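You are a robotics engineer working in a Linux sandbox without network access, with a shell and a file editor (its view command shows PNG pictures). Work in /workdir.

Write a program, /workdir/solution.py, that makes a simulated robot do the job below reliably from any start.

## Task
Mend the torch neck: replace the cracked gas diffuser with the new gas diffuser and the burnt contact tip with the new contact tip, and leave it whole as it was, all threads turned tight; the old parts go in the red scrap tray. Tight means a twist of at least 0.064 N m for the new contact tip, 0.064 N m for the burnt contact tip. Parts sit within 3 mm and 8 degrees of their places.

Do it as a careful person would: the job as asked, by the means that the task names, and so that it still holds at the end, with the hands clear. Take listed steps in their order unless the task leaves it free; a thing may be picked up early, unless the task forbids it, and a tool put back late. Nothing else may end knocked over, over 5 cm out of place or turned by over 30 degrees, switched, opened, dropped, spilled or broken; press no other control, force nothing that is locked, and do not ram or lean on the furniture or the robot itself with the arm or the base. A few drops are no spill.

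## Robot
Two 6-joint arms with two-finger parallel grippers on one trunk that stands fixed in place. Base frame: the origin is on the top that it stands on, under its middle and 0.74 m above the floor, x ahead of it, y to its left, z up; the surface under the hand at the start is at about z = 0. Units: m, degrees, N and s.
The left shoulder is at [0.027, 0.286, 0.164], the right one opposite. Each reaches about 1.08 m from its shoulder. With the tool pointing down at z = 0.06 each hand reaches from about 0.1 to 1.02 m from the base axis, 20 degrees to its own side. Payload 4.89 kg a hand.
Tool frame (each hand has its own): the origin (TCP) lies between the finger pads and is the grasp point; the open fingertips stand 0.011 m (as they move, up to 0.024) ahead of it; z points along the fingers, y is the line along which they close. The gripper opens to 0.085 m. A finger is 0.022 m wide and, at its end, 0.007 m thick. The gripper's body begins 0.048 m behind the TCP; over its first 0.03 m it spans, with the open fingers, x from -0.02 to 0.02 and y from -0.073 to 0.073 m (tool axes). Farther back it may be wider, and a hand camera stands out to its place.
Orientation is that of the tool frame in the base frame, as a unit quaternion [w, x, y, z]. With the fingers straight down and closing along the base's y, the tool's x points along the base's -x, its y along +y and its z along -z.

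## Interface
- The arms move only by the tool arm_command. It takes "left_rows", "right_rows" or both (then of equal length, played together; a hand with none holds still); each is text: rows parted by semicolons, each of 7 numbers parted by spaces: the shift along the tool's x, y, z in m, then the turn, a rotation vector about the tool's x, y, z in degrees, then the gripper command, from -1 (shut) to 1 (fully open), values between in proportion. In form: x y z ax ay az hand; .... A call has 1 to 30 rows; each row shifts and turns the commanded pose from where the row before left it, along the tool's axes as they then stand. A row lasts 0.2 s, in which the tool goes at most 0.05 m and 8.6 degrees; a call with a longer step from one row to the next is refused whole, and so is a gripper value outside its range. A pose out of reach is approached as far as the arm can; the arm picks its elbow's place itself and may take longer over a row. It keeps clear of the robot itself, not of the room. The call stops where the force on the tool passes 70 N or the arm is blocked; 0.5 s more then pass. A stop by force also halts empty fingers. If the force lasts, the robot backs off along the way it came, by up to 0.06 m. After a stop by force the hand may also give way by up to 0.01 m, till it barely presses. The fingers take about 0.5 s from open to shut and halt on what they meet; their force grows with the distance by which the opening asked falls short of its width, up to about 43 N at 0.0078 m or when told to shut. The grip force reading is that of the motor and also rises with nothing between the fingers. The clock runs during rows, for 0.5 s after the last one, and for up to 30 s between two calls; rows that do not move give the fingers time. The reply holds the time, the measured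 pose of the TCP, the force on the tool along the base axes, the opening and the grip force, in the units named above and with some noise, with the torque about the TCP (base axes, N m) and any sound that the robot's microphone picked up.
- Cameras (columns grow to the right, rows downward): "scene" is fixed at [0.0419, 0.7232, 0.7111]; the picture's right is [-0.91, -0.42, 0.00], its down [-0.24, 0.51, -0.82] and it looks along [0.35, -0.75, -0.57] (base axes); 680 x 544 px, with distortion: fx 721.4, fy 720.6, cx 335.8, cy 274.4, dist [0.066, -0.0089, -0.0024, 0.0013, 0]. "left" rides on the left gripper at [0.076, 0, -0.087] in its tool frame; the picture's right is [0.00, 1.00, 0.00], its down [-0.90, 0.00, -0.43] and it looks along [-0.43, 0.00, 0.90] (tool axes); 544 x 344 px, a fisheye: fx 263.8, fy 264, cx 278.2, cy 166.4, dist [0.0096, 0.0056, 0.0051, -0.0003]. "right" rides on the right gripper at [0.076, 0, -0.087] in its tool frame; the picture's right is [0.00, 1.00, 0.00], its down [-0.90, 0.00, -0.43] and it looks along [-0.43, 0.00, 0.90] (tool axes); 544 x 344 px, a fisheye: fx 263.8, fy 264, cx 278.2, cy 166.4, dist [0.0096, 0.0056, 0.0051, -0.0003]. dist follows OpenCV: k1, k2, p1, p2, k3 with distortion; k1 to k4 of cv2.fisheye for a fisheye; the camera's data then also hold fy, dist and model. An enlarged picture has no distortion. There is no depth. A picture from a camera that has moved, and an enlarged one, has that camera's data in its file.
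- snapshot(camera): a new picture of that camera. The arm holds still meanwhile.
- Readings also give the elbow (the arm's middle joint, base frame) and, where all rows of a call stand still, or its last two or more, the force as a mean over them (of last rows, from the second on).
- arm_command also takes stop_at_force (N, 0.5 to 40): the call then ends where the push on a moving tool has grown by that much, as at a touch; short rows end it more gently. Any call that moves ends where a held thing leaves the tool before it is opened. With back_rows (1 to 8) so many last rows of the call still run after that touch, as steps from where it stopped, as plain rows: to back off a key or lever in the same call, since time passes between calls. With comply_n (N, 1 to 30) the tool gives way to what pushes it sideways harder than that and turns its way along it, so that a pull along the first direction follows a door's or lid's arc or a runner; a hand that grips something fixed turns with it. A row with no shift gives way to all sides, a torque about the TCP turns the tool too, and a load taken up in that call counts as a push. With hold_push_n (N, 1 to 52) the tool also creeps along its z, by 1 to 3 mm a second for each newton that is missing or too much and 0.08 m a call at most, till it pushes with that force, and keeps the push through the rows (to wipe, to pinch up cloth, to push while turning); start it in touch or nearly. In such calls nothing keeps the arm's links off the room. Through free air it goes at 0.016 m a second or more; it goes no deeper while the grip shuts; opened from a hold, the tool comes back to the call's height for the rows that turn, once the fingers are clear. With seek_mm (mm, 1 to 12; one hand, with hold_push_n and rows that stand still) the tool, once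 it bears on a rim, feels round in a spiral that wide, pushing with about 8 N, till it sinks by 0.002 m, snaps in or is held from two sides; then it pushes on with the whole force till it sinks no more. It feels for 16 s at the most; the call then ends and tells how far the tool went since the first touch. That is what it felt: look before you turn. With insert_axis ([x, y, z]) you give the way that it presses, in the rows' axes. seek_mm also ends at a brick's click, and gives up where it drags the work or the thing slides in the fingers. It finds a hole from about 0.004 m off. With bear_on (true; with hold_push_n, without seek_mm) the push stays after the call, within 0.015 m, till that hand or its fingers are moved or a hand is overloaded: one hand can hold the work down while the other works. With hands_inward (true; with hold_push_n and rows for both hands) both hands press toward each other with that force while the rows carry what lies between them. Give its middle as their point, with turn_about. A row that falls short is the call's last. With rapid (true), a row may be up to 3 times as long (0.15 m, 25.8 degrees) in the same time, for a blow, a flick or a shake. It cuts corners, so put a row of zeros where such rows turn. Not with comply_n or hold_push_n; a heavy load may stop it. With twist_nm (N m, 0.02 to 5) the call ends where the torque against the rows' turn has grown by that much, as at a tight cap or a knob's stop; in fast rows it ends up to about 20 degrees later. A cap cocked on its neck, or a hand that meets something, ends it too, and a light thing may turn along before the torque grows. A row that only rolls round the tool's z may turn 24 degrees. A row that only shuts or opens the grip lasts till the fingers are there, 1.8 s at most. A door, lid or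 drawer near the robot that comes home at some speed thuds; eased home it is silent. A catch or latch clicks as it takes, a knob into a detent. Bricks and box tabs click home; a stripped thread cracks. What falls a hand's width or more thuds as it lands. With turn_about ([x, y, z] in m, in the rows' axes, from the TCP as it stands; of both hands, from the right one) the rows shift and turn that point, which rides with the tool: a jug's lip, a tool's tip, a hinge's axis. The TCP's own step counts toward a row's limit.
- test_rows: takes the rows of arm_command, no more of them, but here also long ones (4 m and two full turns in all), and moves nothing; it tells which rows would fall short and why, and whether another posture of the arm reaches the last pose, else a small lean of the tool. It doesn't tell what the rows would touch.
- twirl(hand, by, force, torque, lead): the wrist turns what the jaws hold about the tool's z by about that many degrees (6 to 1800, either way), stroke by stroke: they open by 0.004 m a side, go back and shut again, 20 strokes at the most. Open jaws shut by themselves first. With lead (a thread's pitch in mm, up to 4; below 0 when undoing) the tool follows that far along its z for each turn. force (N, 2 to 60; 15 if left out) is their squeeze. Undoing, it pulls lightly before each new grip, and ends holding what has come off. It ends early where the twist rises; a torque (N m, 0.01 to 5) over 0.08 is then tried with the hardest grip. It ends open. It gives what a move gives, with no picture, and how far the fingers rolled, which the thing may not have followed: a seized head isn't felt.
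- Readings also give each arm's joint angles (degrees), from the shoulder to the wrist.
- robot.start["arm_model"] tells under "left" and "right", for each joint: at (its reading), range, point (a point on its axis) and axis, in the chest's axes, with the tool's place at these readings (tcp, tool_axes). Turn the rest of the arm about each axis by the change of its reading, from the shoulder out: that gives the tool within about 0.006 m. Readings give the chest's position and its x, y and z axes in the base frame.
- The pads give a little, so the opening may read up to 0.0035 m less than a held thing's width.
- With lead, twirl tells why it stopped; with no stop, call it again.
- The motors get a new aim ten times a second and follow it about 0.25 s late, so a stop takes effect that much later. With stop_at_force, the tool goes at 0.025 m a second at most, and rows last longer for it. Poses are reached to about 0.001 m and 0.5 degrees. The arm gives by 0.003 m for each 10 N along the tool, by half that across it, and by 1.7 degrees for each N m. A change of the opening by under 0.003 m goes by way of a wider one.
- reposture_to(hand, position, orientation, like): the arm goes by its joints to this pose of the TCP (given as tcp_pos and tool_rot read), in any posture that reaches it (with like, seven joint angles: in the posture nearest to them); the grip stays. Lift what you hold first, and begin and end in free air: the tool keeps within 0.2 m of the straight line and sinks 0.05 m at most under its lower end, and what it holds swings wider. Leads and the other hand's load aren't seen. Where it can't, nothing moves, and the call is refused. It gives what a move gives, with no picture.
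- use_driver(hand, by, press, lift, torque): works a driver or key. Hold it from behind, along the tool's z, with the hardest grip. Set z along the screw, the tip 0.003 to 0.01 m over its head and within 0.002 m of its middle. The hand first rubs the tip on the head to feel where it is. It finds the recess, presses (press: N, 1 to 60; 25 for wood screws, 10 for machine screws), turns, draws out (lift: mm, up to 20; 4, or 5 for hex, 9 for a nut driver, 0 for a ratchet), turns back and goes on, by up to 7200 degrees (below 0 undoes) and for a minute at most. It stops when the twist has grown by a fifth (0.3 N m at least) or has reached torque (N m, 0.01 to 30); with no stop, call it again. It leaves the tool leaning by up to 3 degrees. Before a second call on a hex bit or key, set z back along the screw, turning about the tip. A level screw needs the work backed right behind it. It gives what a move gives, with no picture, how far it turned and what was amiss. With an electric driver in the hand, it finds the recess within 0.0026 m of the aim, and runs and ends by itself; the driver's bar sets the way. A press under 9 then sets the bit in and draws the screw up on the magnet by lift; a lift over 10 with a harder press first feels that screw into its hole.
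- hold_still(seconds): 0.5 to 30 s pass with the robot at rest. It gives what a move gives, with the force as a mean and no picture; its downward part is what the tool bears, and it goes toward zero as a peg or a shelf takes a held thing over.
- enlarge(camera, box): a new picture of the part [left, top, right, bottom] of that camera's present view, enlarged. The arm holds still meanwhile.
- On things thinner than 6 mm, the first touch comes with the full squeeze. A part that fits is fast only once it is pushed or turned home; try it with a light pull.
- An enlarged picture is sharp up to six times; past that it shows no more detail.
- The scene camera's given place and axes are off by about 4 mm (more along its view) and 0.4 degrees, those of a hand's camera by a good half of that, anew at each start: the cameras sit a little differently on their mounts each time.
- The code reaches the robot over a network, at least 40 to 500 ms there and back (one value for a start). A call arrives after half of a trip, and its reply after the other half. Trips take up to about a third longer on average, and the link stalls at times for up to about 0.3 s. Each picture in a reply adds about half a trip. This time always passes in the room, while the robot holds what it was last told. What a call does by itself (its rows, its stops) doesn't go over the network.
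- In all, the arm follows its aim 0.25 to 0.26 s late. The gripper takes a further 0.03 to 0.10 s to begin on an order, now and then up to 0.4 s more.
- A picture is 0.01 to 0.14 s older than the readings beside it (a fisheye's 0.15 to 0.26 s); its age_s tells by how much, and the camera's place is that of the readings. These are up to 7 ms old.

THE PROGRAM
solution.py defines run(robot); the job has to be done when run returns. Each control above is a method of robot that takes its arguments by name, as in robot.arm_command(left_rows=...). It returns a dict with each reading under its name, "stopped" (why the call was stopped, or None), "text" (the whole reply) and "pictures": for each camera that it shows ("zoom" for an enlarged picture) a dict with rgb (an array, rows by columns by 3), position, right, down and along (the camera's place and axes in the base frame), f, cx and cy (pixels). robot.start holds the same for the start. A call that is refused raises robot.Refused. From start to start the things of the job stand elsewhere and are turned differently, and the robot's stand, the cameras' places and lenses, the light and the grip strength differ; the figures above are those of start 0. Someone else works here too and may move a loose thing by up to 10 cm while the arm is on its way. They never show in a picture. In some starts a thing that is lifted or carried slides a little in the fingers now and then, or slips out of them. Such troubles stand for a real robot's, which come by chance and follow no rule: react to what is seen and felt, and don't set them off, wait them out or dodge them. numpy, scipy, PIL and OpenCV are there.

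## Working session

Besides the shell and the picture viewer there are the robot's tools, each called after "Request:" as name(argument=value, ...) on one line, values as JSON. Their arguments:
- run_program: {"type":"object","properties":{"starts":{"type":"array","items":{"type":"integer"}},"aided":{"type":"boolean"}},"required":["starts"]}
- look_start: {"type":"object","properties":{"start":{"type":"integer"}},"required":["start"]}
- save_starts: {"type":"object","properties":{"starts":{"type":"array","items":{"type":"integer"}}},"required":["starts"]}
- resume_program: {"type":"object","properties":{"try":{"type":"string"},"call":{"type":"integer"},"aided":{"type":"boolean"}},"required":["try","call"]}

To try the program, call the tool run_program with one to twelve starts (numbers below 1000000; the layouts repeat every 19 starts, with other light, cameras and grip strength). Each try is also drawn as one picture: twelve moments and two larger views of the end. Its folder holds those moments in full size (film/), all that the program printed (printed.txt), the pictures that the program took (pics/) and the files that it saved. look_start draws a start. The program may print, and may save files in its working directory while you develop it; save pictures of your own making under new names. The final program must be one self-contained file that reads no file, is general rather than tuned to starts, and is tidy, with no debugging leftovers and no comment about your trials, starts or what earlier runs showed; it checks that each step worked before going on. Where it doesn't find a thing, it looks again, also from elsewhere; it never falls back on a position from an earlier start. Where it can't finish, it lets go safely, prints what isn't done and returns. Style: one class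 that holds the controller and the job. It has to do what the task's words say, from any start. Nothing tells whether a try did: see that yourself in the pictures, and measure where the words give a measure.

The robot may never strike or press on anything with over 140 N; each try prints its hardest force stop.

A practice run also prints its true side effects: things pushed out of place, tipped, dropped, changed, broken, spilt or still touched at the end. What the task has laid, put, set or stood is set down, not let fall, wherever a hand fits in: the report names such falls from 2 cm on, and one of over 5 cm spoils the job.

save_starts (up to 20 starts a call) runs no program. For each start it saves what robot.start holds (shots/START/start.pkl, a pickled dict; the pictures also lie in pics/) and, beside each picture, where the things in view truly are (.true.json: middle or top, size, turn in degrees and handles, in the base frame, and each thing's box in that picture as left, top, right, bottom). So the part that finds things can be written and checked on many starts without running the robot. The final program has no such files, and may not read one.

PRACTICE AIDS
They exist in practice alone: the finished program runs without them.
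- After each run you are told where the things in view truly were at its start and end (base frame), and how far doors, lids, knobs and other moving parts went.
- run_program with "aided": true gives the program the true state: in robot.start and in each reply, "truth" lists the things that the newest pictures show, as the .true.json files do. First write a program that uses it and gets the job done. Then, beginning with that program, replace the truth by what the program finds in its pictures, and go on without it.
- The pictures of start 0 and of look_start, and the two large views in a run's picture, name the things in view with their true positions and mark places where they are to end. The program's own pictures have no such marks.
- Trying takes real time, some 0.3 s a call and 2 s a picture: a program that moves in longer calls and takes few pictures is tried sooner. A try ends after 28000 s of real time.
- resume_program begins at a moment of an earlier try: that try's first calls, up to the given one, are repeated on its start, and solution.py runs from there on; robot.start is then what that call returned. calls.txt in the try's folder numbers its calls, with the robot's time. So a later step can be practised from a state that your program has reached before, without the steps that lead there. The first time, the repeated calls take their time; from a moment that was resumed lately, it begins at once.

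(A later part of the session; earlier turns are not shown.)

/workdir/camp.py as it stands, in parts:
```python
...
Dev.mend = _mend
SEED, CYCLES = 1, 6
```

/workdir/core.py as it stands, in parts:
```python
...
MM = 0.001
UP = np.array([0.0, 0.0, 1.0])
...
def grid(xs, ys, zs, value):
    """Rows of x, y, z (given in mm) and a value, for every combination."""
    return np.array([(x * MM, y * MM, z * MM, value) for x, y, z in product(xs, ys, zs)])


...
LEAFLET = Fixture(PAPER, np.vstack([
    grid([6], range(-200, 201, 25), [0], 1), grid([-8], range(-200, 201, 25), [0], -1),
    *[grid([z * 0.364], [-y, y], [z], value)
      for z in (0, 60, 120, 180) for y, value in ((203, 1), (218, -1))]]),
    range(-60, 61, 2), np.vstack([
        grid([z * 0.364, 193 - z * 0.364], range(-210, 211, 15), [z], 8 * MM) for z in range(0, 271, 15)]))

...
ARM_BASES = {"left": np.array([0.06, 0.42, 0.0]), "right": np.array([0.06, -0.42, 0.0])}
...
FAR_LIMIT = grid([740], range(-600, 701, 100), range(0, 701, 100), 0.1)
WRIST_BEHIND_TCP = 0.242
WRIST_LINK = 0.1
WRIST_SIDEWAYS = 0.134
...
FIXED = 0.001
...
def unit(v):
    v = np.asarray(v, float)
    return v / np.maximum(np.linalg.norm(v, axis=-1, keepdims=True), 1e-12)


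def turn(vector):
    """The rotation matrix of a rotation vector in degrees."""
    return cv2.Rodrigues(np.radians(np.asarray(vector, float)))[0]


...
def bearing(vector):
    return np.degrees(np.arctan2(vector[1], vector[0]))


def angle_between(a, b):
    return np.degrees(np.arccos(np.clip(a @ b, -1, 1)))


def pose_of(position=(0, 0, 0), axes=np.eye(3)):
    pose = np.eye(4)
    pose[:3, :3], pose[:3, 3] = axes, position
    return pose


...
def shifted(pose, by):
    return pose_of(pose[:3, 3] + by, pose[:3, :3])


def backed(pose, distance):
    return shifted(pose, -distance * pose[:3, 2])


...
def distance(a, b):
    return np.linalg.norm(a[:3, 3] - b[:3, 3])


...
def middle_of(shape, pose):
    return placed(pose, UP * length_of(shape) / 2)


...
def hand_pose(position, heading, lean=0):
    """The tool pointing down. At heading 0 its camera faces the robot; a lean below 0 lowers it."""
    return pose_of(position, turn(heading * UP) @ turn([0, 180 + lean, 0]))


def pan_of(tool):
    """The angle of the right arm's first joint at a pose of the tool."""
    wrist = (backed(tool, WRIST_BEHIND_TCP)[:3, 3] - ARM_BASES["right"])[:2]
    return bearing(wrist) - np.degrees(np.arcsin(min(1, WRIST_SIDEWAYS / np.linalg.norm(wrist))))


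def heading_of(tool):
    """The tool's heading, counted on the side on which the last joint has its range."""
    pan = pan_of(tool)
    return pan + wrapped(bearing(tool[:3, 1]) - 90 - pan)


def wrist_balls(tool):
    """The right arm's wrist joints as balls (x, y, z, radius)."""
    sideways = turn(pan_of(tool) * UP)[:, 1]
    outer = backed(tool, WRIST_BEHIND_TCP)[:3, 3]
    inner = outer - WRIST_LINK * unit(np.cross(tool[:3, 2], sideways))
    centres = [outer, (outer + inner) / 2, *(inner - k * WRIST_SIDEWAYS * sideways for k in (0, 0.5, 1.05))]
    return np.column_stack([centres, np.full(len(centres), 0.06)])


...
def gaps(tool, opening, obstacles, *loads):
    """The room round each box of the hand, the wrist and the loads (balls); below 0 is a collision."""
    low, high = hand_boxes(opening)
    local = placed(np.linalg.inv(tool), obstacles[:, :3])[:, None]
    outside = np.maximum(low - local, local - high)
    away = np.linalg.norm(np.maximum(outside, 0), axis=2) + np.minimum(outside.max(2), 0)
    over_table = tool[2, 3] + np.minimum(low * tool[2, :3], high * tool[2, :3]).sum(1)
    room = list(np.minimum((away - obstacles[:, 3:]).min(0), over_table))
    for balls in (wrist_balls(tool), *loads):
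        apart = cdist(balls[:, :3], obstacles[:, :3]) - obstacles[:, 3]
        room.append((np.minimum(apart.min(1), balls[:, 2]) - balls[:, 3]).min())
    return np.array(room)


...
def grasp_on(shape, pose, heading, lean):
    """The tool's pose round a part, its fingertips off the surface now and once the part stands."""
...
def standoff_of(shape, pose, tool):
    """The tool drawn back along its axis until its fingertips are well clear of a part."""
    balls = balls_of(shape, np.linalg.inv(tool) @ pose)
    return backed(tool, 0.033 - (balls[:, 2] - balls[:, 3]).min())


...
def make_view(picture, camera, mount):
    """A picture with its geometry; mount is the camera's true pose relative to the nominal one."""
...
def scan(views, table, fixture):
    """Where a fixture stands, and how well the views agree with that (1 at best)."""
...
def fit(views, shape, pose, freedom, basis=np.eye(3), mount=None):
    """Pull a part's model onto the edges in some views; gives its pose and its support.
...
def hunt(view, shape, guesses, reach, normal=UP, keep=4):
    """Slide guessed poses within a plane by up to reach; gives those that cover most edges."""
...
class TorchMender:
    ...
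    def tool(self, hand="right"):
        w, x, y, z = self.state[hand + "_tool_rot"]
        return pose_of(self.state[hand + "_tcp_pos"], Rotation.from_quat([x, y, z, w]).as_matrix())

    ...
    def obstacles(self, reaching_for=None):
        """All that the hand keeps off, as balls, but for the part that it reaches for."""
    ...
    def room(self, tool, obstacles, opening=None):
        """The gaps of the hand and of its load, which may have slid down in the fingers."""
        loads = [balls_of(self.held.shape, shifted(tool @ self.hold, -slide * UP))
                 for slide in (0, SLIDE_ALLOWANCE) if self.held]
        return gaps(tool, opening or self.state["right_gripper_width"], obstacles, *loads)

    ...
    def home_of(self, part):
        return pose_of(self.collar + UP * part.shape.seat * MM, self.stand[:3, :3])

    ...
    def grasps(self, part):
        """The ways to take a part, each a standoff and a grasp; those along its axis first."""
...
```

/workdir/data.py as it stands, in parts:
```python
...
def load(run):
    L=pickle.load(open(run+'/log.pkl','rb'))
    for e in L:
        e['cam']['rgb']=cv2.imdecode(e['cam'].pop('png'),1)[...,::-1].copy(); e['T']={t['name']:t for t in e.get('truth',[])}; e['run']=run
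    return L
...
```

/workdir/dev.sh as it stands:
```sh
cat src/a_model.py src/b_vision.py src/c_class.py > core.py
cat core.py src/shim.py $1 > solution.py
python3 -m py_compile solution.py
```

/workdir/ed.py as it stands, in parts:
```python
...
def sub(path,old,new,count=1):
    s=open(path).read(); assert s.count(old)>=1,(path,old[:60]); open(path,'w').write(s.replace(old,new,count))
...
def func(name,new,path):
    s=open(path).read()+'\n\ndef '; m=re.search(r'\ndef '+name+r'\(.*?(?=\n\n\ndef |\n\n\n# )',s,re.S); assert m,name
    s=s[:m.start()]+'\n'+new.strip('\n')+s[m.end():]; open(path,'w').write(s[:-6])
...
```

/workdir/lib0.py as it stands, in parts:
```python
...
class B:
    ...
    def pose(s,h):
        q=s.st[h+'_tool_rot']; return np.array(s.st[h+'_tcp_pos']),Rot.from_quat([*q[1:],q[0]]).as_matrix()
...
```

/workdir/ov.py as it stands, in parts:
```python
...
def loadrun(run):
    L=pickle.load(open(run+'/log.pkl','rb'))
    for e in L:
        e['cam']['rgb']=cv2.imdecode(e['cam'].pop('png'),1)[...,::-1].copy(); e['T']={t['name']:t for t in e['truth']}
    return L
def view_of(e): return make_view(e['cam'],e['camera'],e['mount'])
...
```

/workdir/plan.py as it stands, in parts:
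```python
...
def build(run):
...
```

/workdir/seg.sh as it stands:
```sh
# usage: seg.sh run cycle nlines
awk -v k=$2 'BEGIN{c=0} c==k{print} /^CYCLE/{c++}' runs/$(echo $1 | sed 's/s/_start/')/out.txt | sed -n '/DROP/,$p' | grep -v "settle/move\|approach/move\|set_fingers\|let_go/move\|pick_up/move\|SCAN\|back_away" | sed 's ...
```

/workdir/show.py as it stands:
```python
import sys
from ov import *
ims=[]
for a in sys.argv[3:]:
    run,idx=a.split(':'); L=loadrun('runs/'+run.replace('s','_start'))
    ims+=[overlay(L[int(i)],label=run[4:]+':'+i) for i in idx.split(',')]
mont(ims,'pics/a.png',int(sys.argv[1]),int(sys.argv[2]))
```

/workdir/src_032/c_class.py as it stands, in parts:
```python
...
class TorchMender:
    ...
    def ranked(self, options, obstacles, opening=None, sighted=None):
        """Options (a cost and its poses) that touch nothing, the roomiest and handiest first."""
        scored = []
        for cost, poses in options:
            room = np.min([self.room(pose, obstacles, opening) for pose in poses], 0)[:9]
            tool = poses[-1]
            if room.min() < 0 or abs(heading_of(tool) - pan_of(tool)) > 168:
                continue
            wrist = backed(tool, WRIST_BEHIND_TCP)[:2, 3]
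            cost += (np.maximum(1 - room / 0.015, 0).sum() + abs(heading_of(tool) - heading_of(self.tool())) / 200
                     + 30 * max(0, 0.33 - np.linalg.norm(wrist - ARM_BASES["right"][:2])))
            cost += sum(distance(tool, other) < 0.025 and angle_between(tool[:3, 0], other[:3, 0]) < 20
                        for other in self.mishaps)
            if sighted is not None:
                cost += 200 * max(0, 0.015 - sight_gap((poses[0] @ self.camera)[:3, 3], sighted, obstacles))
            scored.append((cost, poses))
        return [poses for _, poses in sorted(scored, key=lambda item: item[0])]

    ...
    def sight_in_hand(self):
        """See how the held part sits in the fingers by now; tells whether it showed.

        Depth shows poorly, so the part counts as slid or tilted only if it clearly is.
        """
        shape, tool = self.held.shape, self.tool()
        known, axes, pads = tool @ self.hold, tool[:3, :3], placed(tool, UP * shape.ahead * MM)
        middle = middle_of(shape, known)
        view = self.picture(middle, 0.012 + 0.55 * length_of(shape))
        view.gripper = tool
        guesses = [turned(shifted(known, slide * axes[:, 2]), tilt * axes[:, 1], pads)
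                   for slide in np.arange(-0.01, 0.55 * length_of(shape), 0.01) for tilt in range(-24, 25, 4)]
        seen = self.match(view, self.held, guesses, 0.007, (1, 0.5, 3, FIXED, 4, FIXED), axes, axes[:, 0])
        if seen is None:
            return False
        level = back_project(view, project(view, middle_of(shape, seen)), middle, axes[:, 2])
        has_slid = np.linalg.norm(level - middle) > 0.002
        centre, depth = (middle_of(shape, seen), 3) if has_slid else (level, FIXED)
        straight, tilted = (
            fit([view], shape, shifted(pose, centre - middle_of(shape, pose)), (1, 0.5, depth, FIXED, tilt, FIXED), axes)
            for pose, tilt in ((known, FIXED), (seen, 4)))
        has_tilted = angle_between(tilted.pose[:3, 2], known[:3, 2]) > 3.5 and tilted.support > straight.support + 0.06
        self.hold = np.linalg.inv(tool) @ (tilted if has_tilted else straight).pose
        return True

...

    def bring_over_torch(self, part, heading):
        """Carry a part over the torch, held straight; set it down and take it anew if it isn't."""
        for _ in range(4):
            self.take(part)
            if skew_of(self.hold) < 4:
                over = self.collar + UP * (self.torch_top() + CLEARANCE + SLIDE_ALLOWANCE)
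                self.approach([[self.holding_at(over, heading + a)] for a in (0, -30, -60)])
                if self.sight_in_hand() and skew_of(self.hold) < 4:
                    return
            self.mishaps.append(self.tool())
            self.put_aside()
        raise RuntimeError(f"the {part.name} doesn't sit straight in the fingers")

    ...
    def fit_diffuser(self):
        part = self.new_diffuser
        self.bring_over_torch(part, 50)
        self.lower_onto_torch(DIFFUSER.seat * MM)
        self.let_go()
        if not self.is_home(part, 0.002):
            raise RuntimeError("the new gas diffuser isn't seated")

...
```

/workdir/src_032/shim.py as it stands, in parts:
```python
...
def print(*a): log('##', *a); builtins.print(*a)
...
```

```bash
cd /workdir; cat ed.py; cat ov.py | head -30; python3 - <<'E'
import pickle,numpy as np
s=pickle.load(open('shots/0/start.pkl','rb'))
for j in s['arm_model']['right']['joints'] if 'joints' in s['arm_model']['right'] else s['arm_model']['right'].items(): print(j)
print(s['right_elbow'],s['right_tcp_pos'],s['chest position'])
E
grep -n "blocked" runs/0*/out.txt | cut -c1-150
```

```text
import re
def sub(path,old,new,count=1):
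    s=open(path).read(); assert s.count(old)>=1,(path,old[:60]); open(path,'w').write(s.replace(old,new,count))
def method(name,new,path='src/c_class.py'):
    s=open(path).read(); m=re.search(r'\n    def '+name+r'\(.*?(?=\n\n    def |\n\n    # |\n\n\ndef )',s,re.S); assert m,name
    open(path,'w').write(s[:m.start()]+('\n'+new.strip('\n') if new else '').rstrip('\n')+s[m.end()+(0 if new else 1):])
def func(name,new,path):
    s=open(path).read()+'\n\ndef '; m=re.search(r'\ndef '+name+r'\(.*?(?=\n\n\ndef |\n\n\n# )',s,re.S); assert m,name
    s=s[:m.start()]+'\n'+new.strip('\n')+s[m.end():]; open(path,'w').write(s[:-6])
A,B,C='src/a_model.py','src/b_vision.py','src/c_class.py'
import sys,pickle,cv2,numpy as np
from core import *
from mont import mont
SH={'gas nozzle':NOZZLE,'new gas diffuser':DIFFUSER,'cracked gas diffuser':DIFFUSER,'new contact tip':TIP,'burnt contact tip':TIP}
def loadrun(run):
    L=pickle.load(open(run+'/log.pkl','rb'))
    for e in L:
        e['cam']['rgb']=cv2.imdecode(e['cam'].pop('png'),1)[...,::-1].copy(); e['T']={t['name']:t for t in e['truth']}
    return L
def view_of(e): return make_view(e['cam'],e['camera'],e['mount'])
def overlay(e,fits=None,label=''):
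    im=e['cam']['rgb'][...,::-1].copy(); v=view_of(e)
    for f in (e['fits'] if fits is None else fits):
        _,px,_=drawn_edges(v,SH[f[0]],f[1],1.2)
        for p in px: cv2.circle(im,(int(p[0]*16),int(p[1]*16)),16,(0,255,0) if f[3] else (0,0,255),-1,cv2.LINE_AA,4)
        label+=' %.2f'%f[2]
    cv2.putText(im,label+' '+e['tag'].split('/')[-2] if '/' in e['tag'] else label,(5,22),0,0.7,(0,255,255),2)
    return im
if __name__=='__main__':
    L=loadrun(sys.argv[1]); idx=[int(a) for a in sys.argv[4:]] or range(len(L))
    mont([overlay(L[i],label=str(i)) for i in idx],'pics/a.png',int(sys.argv[2]),int(sys.argv[3]))
('at', [16.33, -5.05, 0.0, 78.88, 73.83, 90.0, 16.34])
('range', [[-170.0, 170.0], [-95.0, 112.0], [0.0, 0.0], [2.0, 164.0], [-66.0, 273.0], [-170.0, 170.0], [-175.0, 175.0]])
('point', [[0.06, -0.42, 0.0], [0.0212, -0.2876, 0.0], [0.0212, -0.2876, 0.0], [0.0222, -0.4238, 0.4234], [0.3835, -0.3179, 0.5325], [0.3478, -0.1961, 0.5325], [0.4437, -0.168, 0.4325]])
('axis', [[0.0, 0.0, 1.0], [-0.2811, 0.9597, 0.0], [0.0, 0.0, 0.0], [-0.2811, 0.9597, 0.0], [0.2811, -0.9597, 0.0], [-0.9597, -0.2811, 0.0], [0.0, 0.0, -1.0]])
('slides', [False, False, False, False, False, False, False])
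('tcp', [0.4437, -0.168, 0.2905])
('tool_axes', [[-1.0, 0.0002, 0.0], [0.0002, 1.0, 0.0], [0.0, 0.0, -1.0]])
[0.0201, -0.4244, 0.587] [0.4437, -0.1681, 0.4543] [-0.0001, 0.0, 0.1639]
runs/031_start255/out.txt:192:264 363 pick_up/reach_round/press [370.0 236.3 58.3] h181 l46 F [-0.3 -1.0 0.6] Tz 0.01 w 26.7  stopped in row 4 (right 
runs/031_start255/out.txt:199:273 377 pick_up/reach_round/press [370.6 235.4 59.5] h180 l46 F [-0.1 -0.1 -0.6] Tz 0.01 w 26.8  stopped in row 4 (right
runs/031_start255/out.txt:206:282 391 pick_up/reach_round/press [369.2 234.1 60.8] h180 l46 F [-0.3 0.1 0.0] Tz -0.01 w 26.8  stopped in row 3 (right 
runs/031_start255/out.txt:213:291 405 pick_up/reach_round/press [371.9 235.1 59.1] h180 l45 F [-0.7 0.2 -0.3] Tz 0.01 w 27.1  stopped in row 4 (right 
runs/031_start255/out.txt:220:300 419 pick_up/reach_round/press [369.6 236.0 59.4] h181 l45 F [0.4 -0.3 -1.0] Tz -0.02 w 26.8  stopped in row 3 (right
```

```bash
cd /workdir; python3 - <<'E'
from ed import *
sub(A,"""    *[grid([z * 0.364], [-y, y], [z], value)""","""    *[grid([z * 0.53], [-y, y], [z], value)""")
sub(A,"grid([z * 0.364, 193 - z * 0.364]","grid([z * 0.53, 193 - z * 0.19]")
sub(A,"WRIST_BEHIND_TCP = 0.242\n","SHOULDER_HEIGHT = 0.164\nUPPER_ARM = 0.425\nFOREARM = 0.392\nWRIST_BEHIND_TCP = 0.242\n")
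func('wrist_balls','''
def arm_balls(tool):
    """The right arm's wrist joints and forearm as balls (x, y, z, radius)."""
    sideways = turn(pan_of(tool) * UP)[:, 1]
    outer = backed(tool, WRIST_BEHIND_TCP)[:3, 3]
    inner = outer - WRIST_LINK * unit(np.cross(tool[:3, 2], sideways))
    joints = [outer, (outer + inner) / 2, *(inner - k * WRIST_SIDEWAYS * sideways for k in (0, 0.5, 1.05))]
    wrist = inner - WRIST_SIDEWAYS * sideways
    back = ARM_BASES["right"] + SHOULDER_HEIGHT * UP - wrist
    span = np.linalg.norm(back)
    bend = np.arccos(np.clip((span ** 2 + FOREARM ** 2 - UPPER_ARM ** 2) / (2 * span * FOREARM), -1, 1))
    to_elbow = turn(np.degrees(bend) * sideways) @ unit(back)
    return np.array([(*joint, 0.06) for joint in joints] + [(*wrist + k * to_elbow, 0.05) for k in (0.06, 0.12, 0.18)])
''',A)
sub(A,"for balls in (wrist_balls(tool), *loads):","for balls in (arm_balls(tool), *loads):")
sub(A,"each box of the hand, the wrist and the loads","each box of the hand, the arm and the loads")
E
sh dev.sh; cat > t12.py <<'E'
from plan import *
t=hand_pose([0.4437,-0.1681,0.4543],0); b=arm_balls(t); print(b*1e3); d=unit(b[-1,:3]-b[-2,:3]); print((b[-1,:3]+d*(0.392-0.18))*1e3)
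run='runs/031_start255'; m=build(run)
for p in (m.old_tip,m.old_diffuser): p.pose=m.home_of(p)
ob=m.obstacles(m.new_tip)
for pos in ([.37,.236,.0583],[.385,.221,.03]):
  for l in (46,-46):
    t=hand_pose(pos,181,l); print(l,t[:3,2],m.room(t,ob,0.027)*1e3); b=arm_balls(t)
    print(np.column_stack([b,(cdist(b[:,:3],ob[:,:3])-ob[:,3]).min(1)-b[:,3]])*1e3)
E
python3 t12.py; sed -n 186,192p runs/031_start255/out.txt | cut -c1-400
```

```text
[[ 443.7 -168.1  696.3   60. ]
 [ 395.7 -182.1  696.3   60. ]
 [ 347.7 -196.2  696.3   60. ]
 [ 366.5 -260.5  696.3   60. ]
 [ 387.2 -331.2  696.3   60. ]
 [ 330.  -341.   679.6   50. ]
 [ 274.7 -357.2  662.9   50. ]
 [ 219.4 -373.4  646.3   50. ]]
[  24.  -430.5  587.3]
46 [ 0.7  0.  -0.7] [ 32.6  36.4  50.5  52.2  61.5  68.7 126.5  57.1  17.6]
[[195.9 233.  226.4  60.   94.5]
 [177.7 190.7 206.8  60.  111.9]
 [159.5 148.5 187.1  60.  117.4]
 [221.  122.  187.1  60.   66.6]
 [288.7  92.8 187.1  60.   27.3]
 [266.2  57.6 230.8  50.   17.6]
 [249.9  19.8 274.4  50.   38.2]
 [233.6 -18.  318.1  50.   83.6]]
-46 [-0.7 -0.  -0.7] [ 32.6  36.4  55.1  65.3  79.2  63.6  34.6 134.8  -8.1]
[[544.1 239.  226.4  60.   41.5]
 [515.5 211.2 256.5  60.   69. ]
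 [486.9 183.3 286.6  60.   94. ]
 [533.6 135.3 286.6  60.   49.8]
 [585.1  82.6 286.6  60.   -8.1]
 [539.4  47.3 304.3  50.   36.6]
 [498.3   7.3 321.9  50.   66.5]
 [457.2 -32.7 339.6  50.   96.6]]
46 [ 0.7  0.  -0.7] [  4.3   8.1  26.8  33.3  39.7  43.4 105.2  28.3  -8.3]
[[210.9 218.  198.1  60.  104. ]
 [191.6 176.8 177.4  60.   96. ]
 [172.3 135.6 156.6  60.   85.4]
 [233.  107.1 156.6  60.   45.1]
 [299.7  75.9 156.6  60.   10.2]
 [277.6  44.5 203.2  50.   -8.3]
 [261.6  10.3 249.9  50.   10.2]
 [245.6 -23.9 296.5  50.   60.7]]
-46 [-0.7 -0.  -0.7] [  4.3   8.1  26.8  37.   50.9  33.1   4.4 106.5 -34.8]
[[559.1 224.  198.1  60.   14.9]
 [530.  197.2 228.7  60.   45.1]
 [501.  170.3 259.2  60.   75.2]
 [546.4 121.1 259.2  60.   22.9]
 [596.5  67.  259.2  60.  -34.8]
 [550.6  33.7 280.   50.   13.1]
 [509.3  -4.5 300.8  50.   45. ]
 [468.  -42.7 321.6  50.   76.7]]
256 353 set_down/let_go/move [402.5 219.0 47.7] h180 l0 F [0.4 0.5 -0.1] Tz 0.01 w 24.5     
257 354 take/pick_up/set_fingers [402.0 220.1 47.3] h180 l0 F [-0.3 -0.2 0.1] Tz 0.00 w 26.7     
259 357 pick_up/approach/move [401.6 222.0 121.1] h180 l0 F [-0.2 0.3 -0.5] Tz 0.02 w 26.7     
260 358 pick_up/approach/move [367.6 220.4 120.9] h180 l45 F [0.1 -0.4 0.9] Tz 0.01 w 26.7     
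261 359 pick_up/approach/move [366.1 222.8 49.3] h180 l45 F [0.1 -0.4 0.4] Tz -0.01 w 26.7     
   MATCH 40 new contact tip OK sup [0.73 0.73 0.36 0.34] [399.4 220.2 6.8] tilt 90.0 tone [0.46 -0.32 -0.56] err [-0.6 -0.8 0.8] tilt 90 2.0s
264 363 pick_up/reach_round/press [370.0 236.3 58.3] h181 l46 F [-0.3 -1.0 0.6] Tz 0.01 w 26.7  stopped in row 4 (right hand): the arm was blocked (forearm on something outside); the commanded pose is now the measure   
```

```bash
cd /workdir; sed -i 's/(\*wrist + k \* to_elbow, 0.05) for k/(*wrist + k * to_elbow, 0.055) for k/' src/a_model.py; sh dev.sh; sh seg.sh 031s254 1 12 | cut -c1-150; sh seg.sh 031s258 0 12 | cut -c1-150; sh seg.sh 031s259 2 14 | cut -c1-150
```

```text
DROP new tip 2 7 [358 298 280]
## Trouble: the new tip slipped out of the fingers
   MATCH 26 new tip FAIL sup [0.55 0.55 0.49 0.50] [274.5 -0.8 169.7] tilt 0.0 err [-95.5 -0.8 163.7] tilt 90 0.5s
   MATCH 27 new tip FAIL sup [0.60 0.60 0.51 0.51] [274.2 -0.6 169.8] tilt 0.0 err [-95.8 -0.6 163.8] tilt 90 0.6s
   MATCH 32 new tip OK sup [0.59 0.58 0.38 0.29] [368.5 -0.2 6.7] tilt 90.0 err [-1.5 -0.2 0.7] tilt 90 1.0s
## Trouble: there is no clear way within reach
## Trouble: there is no clear way within reach
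## Trouble: there is no clear way within reach
## Trouble: there is no clear way within reach
## Trouble: there is no clear way within reach
CYCLE 1 new tip False [0.37, 0.0, 0.006] 90
DROP nozzle 6 7 [278 42 362]
## Trouble: the nozzle slipped out of the fingers
   MATCH 13 nozzle FAIL sup [0.34 0.25] [224.0 -49.8 136.1] tilt 0.0 err [-75.0 -120.8 123.1] tilt 90 1.1s
   MATCH 14 nozzle FAIL sup [0.23 0.34] [224.2 -49.7 136.1] tilt 0.0 err [-74.8 -120.7 123.1] tilt 90 1.7s
99 test_rows right hand would fall short: row 2, 3, 4 (row 2: joint 3 at its end (1 is at the shoulder); short by 0.006 m and 8.0 degrees; n
100 test_rows right hand would fall short: row 10, 11 (row 10: joint 3 at its end (1 is at the shoulder); short by 0.009 m and 1.0 degrees; 
   MATCH 19 nozzle OK sup [0.64 0.48 0.64 0.42] [298.7 70.5 13.0] tilt 90.0 err [-0.3 -0.5 -0.0] tilt 90 7.8s
## Trouble: there is no clear way within reach
## Trouble: there is no clear way within reach
## Trouble: there is no clear way within reach
## Trouble: there is no clear way within reach
## Trouble: there is no clear way within reach
DROP new diffuser 3 4 [277 -1 281]
## Trouble: the new diffuser slipped out of the fingers
   MATCH 42 new diffuser FAIL sup [0.65 0.63] [275.0 0.6 146.2] tilt 0.0 err [-267.0 -289.4 137.2] tilt 90 0.4s
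   MATCH 43 new diffuser FAIL sup [0.65 0.65] [275.0 0.6 146.6] tilt 0.0 err [-267.0 -289.4 137.6] tilt 90 0.2s
   MATCH 48 new diffuser FAIL sup [0.35 0.24 0.30 0.30] [140.3 -105.9 9.7] tilt 90.0 err [-401.7 -395.9 0.7] tilt 90 0.4s
   MATCH 49 new diffuser OK sup [0.64 0.47 0.37 0.37] [542.6 291.3 9.7] tilt 90.0 err [0.6 1.3 0.7] tilt 90 0.5s
331 test_rows right hand would fall short: row 4, 5 (row 4: joint 3 at its end (1 is at the shoulder); short by 0.058 m and 18.0 degrees; no
332 test_rows right hand would fall short: row 13, 14 (row 13: joint 3 at its end (1 is at the shoulder); short by 0.088 m and 0.0 degrees; 
333 test_rows right hand would fall short: row 5, 6 (row 5: joint 3 at its end (1 is at the shoulder); short by 0.019 m and 23.0 degrees; no
334 test_rows right hand would fall short: row 14, 15 (row 14: joint 3 at its end (1 is at the shoulder); short by 0.096 m and 0.0 degrees; 
## Trouble: there is no clear way within reach
339 test_rows right hand would fall short: row 4, 5 (row 4: joint 3 at its end (1 is at the shoulder); short by 0.051 m and 11.0 degrees; no
340 test_rows right hand would fall short: row 12, 13 (row 12: joint 3 at its end (1 is at the shoulder); short by 0.087 m and 0.0 degrees; 
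341 test_rows right hand would fall short: row 5, 6 (row 5: joint 3 at its end (1 is at the shoulder); short by 0.023 m and 20.0 degrees; no
```

```bash
cd /workdir; cat > t13.py <<'E'
from plan import *
for run,name,idx in (('runs/031_start254','new_tip',32),('runs/031_start258','nozzle',19),('runs/031_start259','new_diffuser',49)):
    m=build(run); L=loadrun(run)
    for p in (m.old_tip,m.old_diffuser): p.pose=m.home_of(p)
    p=getattr(m,name); p.pose=L[idx]['fits'][-1][1]
    print(run,'axis',bearing(p.pose[:3,2]),'mid',middle_of(p.shape,p.pose)*1e3,'leaflet',m.leaflet[:2,3]*1e3,bearing(m.leaflet[:3,0]),'peg',m.peg_plate[:2,3]*1e3,'collar',m.collar*1e3)
    m.aim=hand_pose([0.3,0.0,0.3],60); m.tool=lambda:m.aim; m.state=dict(m.state,right_gripper_width=0.033)
    ob=m.obstacles(p); print(len(m.grasps(p)))
    R=[]
    for h in bearing(p.pose[:3,2])+np.array([0,-9,9,-18,18,180,171,189,162,198]):
        for l in (0,-7,7,-14,14,-22,22,-33,33,-45,45):
            g=grasp_on(p.shape,p.pose,h,l); s=standoff_of(p.shape,p.pose,g)
            r=np.minimum(m.room(g,ob,(p.shape.width+14)*MM),m.room(s,ob,(p.shape.width+14)*MM))
            R.append((r.min(),round(heading_of(g)),l,r*1e3))
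    for r in sorted(R,key=lambda r:-r[0])[:4]: print(r[1:])
E
python3 t13.py; python3 show.py 3 500 031s254:32 031s258:19 031s259:49
```

```text
runs/031_start254 axis 103.6734466539056 mid [368.5  -0.2   6.7] leaflet [ 447. -161.] 20.0 peg [279. 190.] collar [274.2  -0.7 113.3]
0
(86, -33, array([ -4. ,  -7.3,  -2.2,  -1. ,   1.3,  30.8,  35.2,  52.6, 104. ]))
(-94, 33, array([ -4. ,  -7.3,  -2.2,  -1. ,   1.3,  30.8,  46.3,  39.3, 104. ]))
(-94, 45, array([-3.8, -5.6, -0.5, -0. , -7.6, 22.2, 54.7, 38.3, 76.8]))
(86, -45, array([-3.8, -5.6, -0.5, -0. , -7.6, 22.2, 10. , 57.5, 76.8]))
runs/031_start258 axis 55.90509975636231 mid [298.7  70.5  13. ] leaflet [351.  85.] -10.0 peg [228. 139.] collar [224.2 -49.9 113.5]
14
(74, 14, array([ 1.8,  1.8,  6.4,  3.9,  4.8, 42.6, 52. , 50.9, 33.1]))
(-106, -14, array([ 1.8,  1.8,  6.4,  3.9,  4.8, 42.6, 38.2, 68.7, 33.1]))
(-106, -7, array([ 1.9,  1.4,  8.3,  3.9,  5.2, 46.4, 45.5, 68.6, 36.3]))
(74, 7, array([ 1.9,  1.4,  8.3,  3.9,  5.2, 46.4, 37.3, 55.5, 36.3]))
runs/031_start259 axis 79.34737780778714 mid [542.6 291.3   9.7] leaflet [ 516. -131.] 12.0 peg [279. 190.] collar [275.    0.6 113.2]
2
(97, 22, array([ 1.3,  7. , 34.8, 36. , 26.6, 57.7, 69.4, 79.7,  2.2]))
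(-83, -22, array([ 1.3,  7. , 34.8, 36. , 26.6, 57.7, 62.7, 75. ,  2.2]))
(97, 14, array([ 1.5,  7.5, 37.4, 34.2, 24.7, 54.2, 65.3, 86.3, -0.2]))
(-83, -14, array([ 1.5,  7.5, 37.4, 34.2, 24.7, 54.2, 79.1, 74. , -0.2]))
```

View /workdir/pics/a.png

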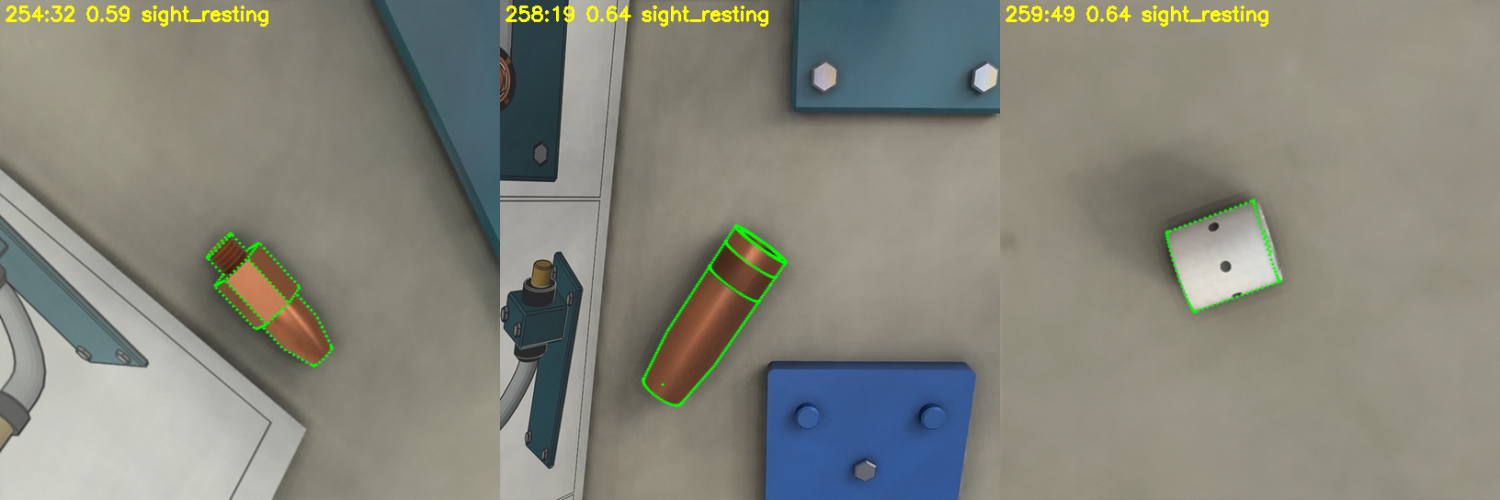

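```bash
cd /workdir; cat > t14.py <<'E'
from plan import *
import glob
for run in sorted(glob.glob('runs/028_start*'))+sorted(glob.glob('runs/031_start25[4-9]')):
    L=loadrun(run); mount=L[-1]['mount']; table=L[-1]['table']
    V=[make_view(e['cam'],e['camera'],mount) for e in L[:4]]
    t=[e['T']['leaflet'] for e in L[:4] if 'leaflet' in e['T']][0]
    pose,sc=scan(V,table,LEAFLET); T=pose_of([*t['centre'][:2],0],turn((t['yaw']+90)*UP))@pose_of([-0.0965,0,0])
    d=np.linalg.inv(T)@pose; print(run,d[:2,3]*1e3,'%.1f'%bearing(d[:3,0]),'%.2f'%sc,t['size'])
E
python3 t14.py; python3 show.py 3 500 031s248:34,44 031s250:59,60 031s251:44,51
```

```text
runs/028_start201 [ 1.7 -3.5] -0.0 0.55 [0.42, 0.193, 0.265]
runs/028_start215 [3.2 1.1] -1.0 0.78 [0.42, 0.193, 0.265]
runs/028_start221 [ 4.7 -4. ] -0.0 0.71 [0.42, 0.193, 0.265]
runs/028_start222 [ 3.5 -0.2] -0.0 0.67 [0.42, 0.193, 0.265]
runs/028_start228 [ 6.3 -2.5] 1.0 0.63 [0.42, 0.193, 0.265]
runs/028_start229 [ 3.5 -4.1] -1.0 0.74 [0.42, 0.193, 0.265]
runs/028_start230 [4.3 3.8] -0.0 0.74 [0.42, 0.193, 0.265]
runs/028_start231 [ 1.4 -1. ] 1.0 0.70 [0.42, 0.193, 0.265]
runs/028_start232 [  3.6 -14.4] 1.0 0.60 [0.42, 0.193, 0.265]
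runs/028_start233 [6.2 1.7] 0.0 0.78 [0.42, 0.193, 0.265]
runs/028_start234 [3.3 2.1] -1.0 0.75 [0.42, 0.193, 0.265]
runs/028_start235 [1.9 0.4] 0.0 0.65 [0.42, 0.193, 0.265]
runs/031_start254 [ 0.9 -2.4] 0.0 0.73 [0.42, 0.193, 0.265]
runs/031_start255 [4.8 2.3] -1.0 0.74 [0.42, 0.193, 0.265]Traceback (most recent call last):
  File "/workdir/t14.py", line 6, in <module>
    t=[e['T']['leaflet'] for e in L[:4] if 'leaflet' in e['T']][0]
      ~~~~~~~~~~~~~~~~~~~~~~~~~~~~~~~~~~~~~~~~~~~~~~~~~~~~~~~~~^^^
IndexError: list index out of range
```

View /workdir/pics/a.png

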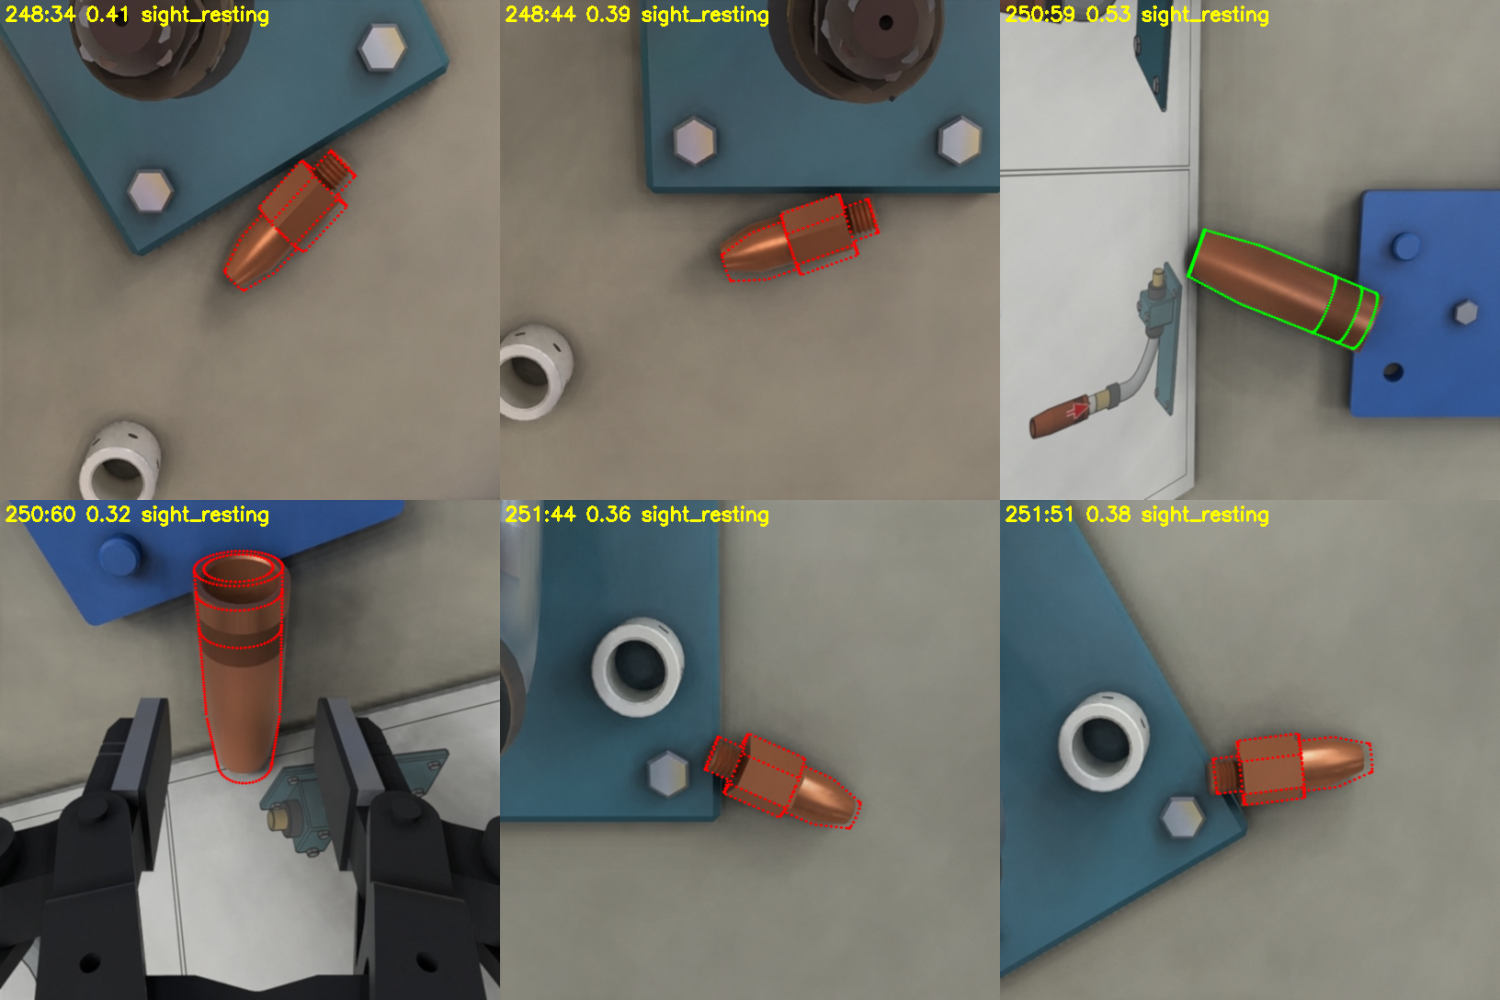

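```bash
cd /workdir; cat > t15.py <<'E'
from plan import *
import core
for run,name,idxs in (('runs/031_start248','new_tip',(34,44)),('runs/031_start250','nozzle',(59,60)),('runs/031_start251','new_tip',(44,51))):
    m=build(run); L=loadrun(run)
    for p in (m.old_tip,m.old_diffuser): p.pose=m.home_of(p)
    p=getattr(m,name); m.aim=hand_pose([0.3,0.0,0.3],60); m.tool=lambda:m.aim; m.state=dict(m.state,right_gripper_width=0.033)
    for i in idxs:
        e=L[i]; v=view_of(e); m.table=e['table']; f=e['fits'][-1]; t=e['T'].get(p.name)
        print(run,i,'truth',t['centre'],t['tilt'],'old %.2f'%f[2])
        for fr in ((3,3,0.1,FIXED,FIXED,8),(3,3,2,6,6,8),(3,3,4,10,10,8)):
            rough=hunt(v,p.shape,f[4],f[5][0]); closer=[hunt(v,p.shape,[q],0.004)[0] for q in rough]
            b=max((fit([v],p.shape,q,fr) for q in closer),key=lambda r:r.support)
            b2=fit([v],p.shape,b.pose,fr)
            p.pose=b2.pose
            print('  ',fr,'%.2f %.2f'%(b.support,b2.support),(middle_of(p.shape,b2.pose)-t['centre'])*1e3,'tilt %.0f'%angle_between(UP,b2.pose[:3,2]),'grasps',len(m.grasps(p)))
E
python3 t15.py
```

```text
runs/031_start248 34 truth [0.281, -0.001, 0.007] 90 old 0.41
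   (3, 3, 0.1, 0.001, 0.001, 8) 0.41 0.40 [-0.1  3.4 -0.6] tilt 90 grasps 0
   (3, 3, 2, 6, 6, 8) 0.44 0.45 [0.1 2.8 1.1] tilt 87 grasps 0
   (3, 3, 4, 10, 10, 8) 0.44 0.44 [0.1 2.9 0.8] tilt 88 grasps 0
runs/031_start248 44 truth [0.281, -0.001, 0.007] 90 old 0.39
   (3, 3, 0.1, 0.001, 0.001, 8) 0.39 0.39 [-0.2  3.3 -0.6] tilt 90 grasps 0
   (3, 3, 2, 6, 6, 8) 0.57 0.60 [ 0.1  2.4 -3.4] tilt 93 grasps 0
   (3, 3, 4, 10, 10, 8) 0.60 0.60 [ 0.1  2.4 -3.6] tilt 93 grasps 0
runs/031_start250 59 truth [0.305, 0.129, 0.018] 102 old 0.53
   (3, 3, 0.1, 0.001, 0.001, 8) 0.52 0.52 [ 1.2 -0.3 -5.2] tilt 90 grasps 51
   (3, 3, 2, 6, 6, 8) 0.53 0.53 [-0.  -0.4 -2.1] tilt 102 grasps 55
   (3, 3, 4, 10, 10, 8) 0.53 0.60 [-0.2 -1.   2. ] tilt 106 grasps 60
runs/031_start250 60 truth [0.305, 0.129, 0.018] 102 old 0.32
   (3, 3, 0.1, 0.001, 0.001, 8) 0.32 0.32 [ 2.5 -1.6 -5.1] tilt 90 grasps 50
   (3, 3, 2, 6, 6, 8) 0.33 0.33 [ 3.2 -2.1 -6.8] tilt 87 grasps 47
   (3, 3, 4, 10, 10, 8) 0.33 0.33 [ 3.2 -2.1 -6.8] tilt 87 grasps 47
runs/031_start251 44 truth [0.219, 0.081, 0.008] 104 old 0.36
   (3, 3, 0.1, 0.001, 0.001, 8) 0.34 0.33 [ 29.9 -29.   11. ] tilt 0 grasps 0
   (3, 3, 2, 6, 6, 8) 0.37 0.37 [ 30.4 -28.7  10. ] tilt 3 grasps 0
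   (3, 3, 4, 10, 10, 8) 0.37 0.36 [ 30.7 -28.6   7.2] tilt 3 grasps 0
runs/031_start251 51 truth [0.219, 0.081, 0.008] 104 old 0.38
   (3, 3, 0.1, 0.001, 0.001, 8) 0.27 0.27 [ 29.2 -15.4  -0.9] tilt 90 grasps 0
   (3, 3, 2, 6, 6, 8) 0.31 0.31 [ 26.1 -18.    0.8] tilt 85 grasps 0
   (3, 3, 4, 10, 10, 8) 0.31 0.32 [ 26.  -18.    1.3] tilt 86 grasps 0
```

```bash
cd /workdir; for r in runs/028_start*; do grep -m1 "take_off/reach_round/press" $r/out.txt | awk '{printf "%s ", $7}'; grep -m1 "put_aside/set_down/press" $r/out.txt | awk '{printf "%s ", $7}'; grep "pick_up/reach_round/press" $r/out.txt | tail -1 | awk '{printf "%s ", $7}';  grep "lower_onto_torch/press" $r/out.txt | tail -1 | awk '{print $7}'; done
python3 - <<'E'
import ast,re,collections
src=open('core.py').read(); t=ast.parse(src)
names=collections.Counter(re.findall(r'[A-Za-z_]\w*',src))
for n in ast.walk(t):
    if isinstance(n,(ast.FunctionDef,)) and names[n.name]<2: print('unused def',n.name)
    if isinstance(n,ast.Name) and isinstance(n.ctx,ast.Store) and names[n.id]<2: print('unused name',n.id)
    if isinstance(n,ast.Attribute) and isinstance(n.ctx,ast.Store) and names[n.attr]<2: print('unused attr',n.attr)
    if isinstance(n,ast.FunctionDef):
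        loads={x.id for x in ast.walk(n) if isinstance(x,ast.Name) and isinstance(x.ctx,ast.Load)}
        for x in ast.walk(n):
            if isinstance(x,ast.Name) and isinstance(x.ctx,ast.Store) and x.id not in loads and x.id!='_': print('unused local',n.name,x.id)
        for a in n.args.args:
            if a.arg not in loads: print('unused arg',n.name,a.arg)
for i,l in enumerate(src.split('\n'),1):
    if len(l)>120: print(i,len(l),l)
E
```

```text
h-30 h-30 h90 h50
h-30 h-30 h60 h50
h-30 h-30 h60 h50
h-30 h-30 h60 h50
h-30 h-30 h60 h50
h-30 h-30 h60 h50
h-30 h-30 h60 h50
h-30 h-30 h60 h50
h-30 h-30 h60 h50
h-30 h-30 h60 h50
h-30 h-30 h60 h50
h-30 h-30 h60 h50
unused def __init__
919 121             fit([view], shape, shifted(pose, centre - middle_of(shape, pose)), (1, 0.5, depth, FIXED, tilt, FIXED), axes)
```

```bash
cd /workdir; python3 - <<'E'
from ed import *
sub(C,"""            cost += sum(distance(tool, other) < 0.025 and angle_between(tool[:3, 0], other[:3, 0]) < 20
                        for other in self.mishaps)""","""            cost += 3 * sum(distance(tool, other) < 0.05 and angle_between(tool[:3, 0], other[:3, 0]) < 20
                            for other in self.mishaps)""")
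sub(C,"""        straight, tilted = (
            fit([view], shape, shifted(pose, centre - middle_of(shape, pose)), (1, 0.5, depth, FIXED, tilt, FIXED), axes)
            for pose, tilt in ((known, FIXED), (seen, 4)))""","""        straight, tilted = (fit([view], shape, shifted(pose, centre - middle_of(shape, pose)),
                                (1, 0.5, depth, FIXED, tilt, FIXED), axes)
                            for pose, tilt in ((known, FIXED), (seen, 4)))""")
sub(C,"def bring_over_torch(self, part, heading):","def bring_over_torch(self, part, heading=60):")
sub(C,"self.bring_over_torch(part, 50)","self.bring_over_torch(part)",2)
E
sed -i 's/SEED, CYCLES = 1, 6/SEED, CYCLES = 2, 6/; s/bring_over_torch(part, 50)/bring_over_torch(part)/' camp.py; grep -n "bring_over_torch" src/c_class.py camp.py; sh dev.sh camp.py
```

```text
src/c_class.py:534:    def bring_over_torch(self, part, heading=60):
src/c_class.py:612:        self.bring_over_torch(part)
src/c_class.py:620:        self.bring_over_torch(part, pan_of(hand_pose(self.collar, 0)) + 160)
src/c_class.py:636:            self.bring_over_torch(part)
camp.py:26:        ok = s.persevere(lambda: (s.bring_over_torch(part), s.put_aside()))
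```

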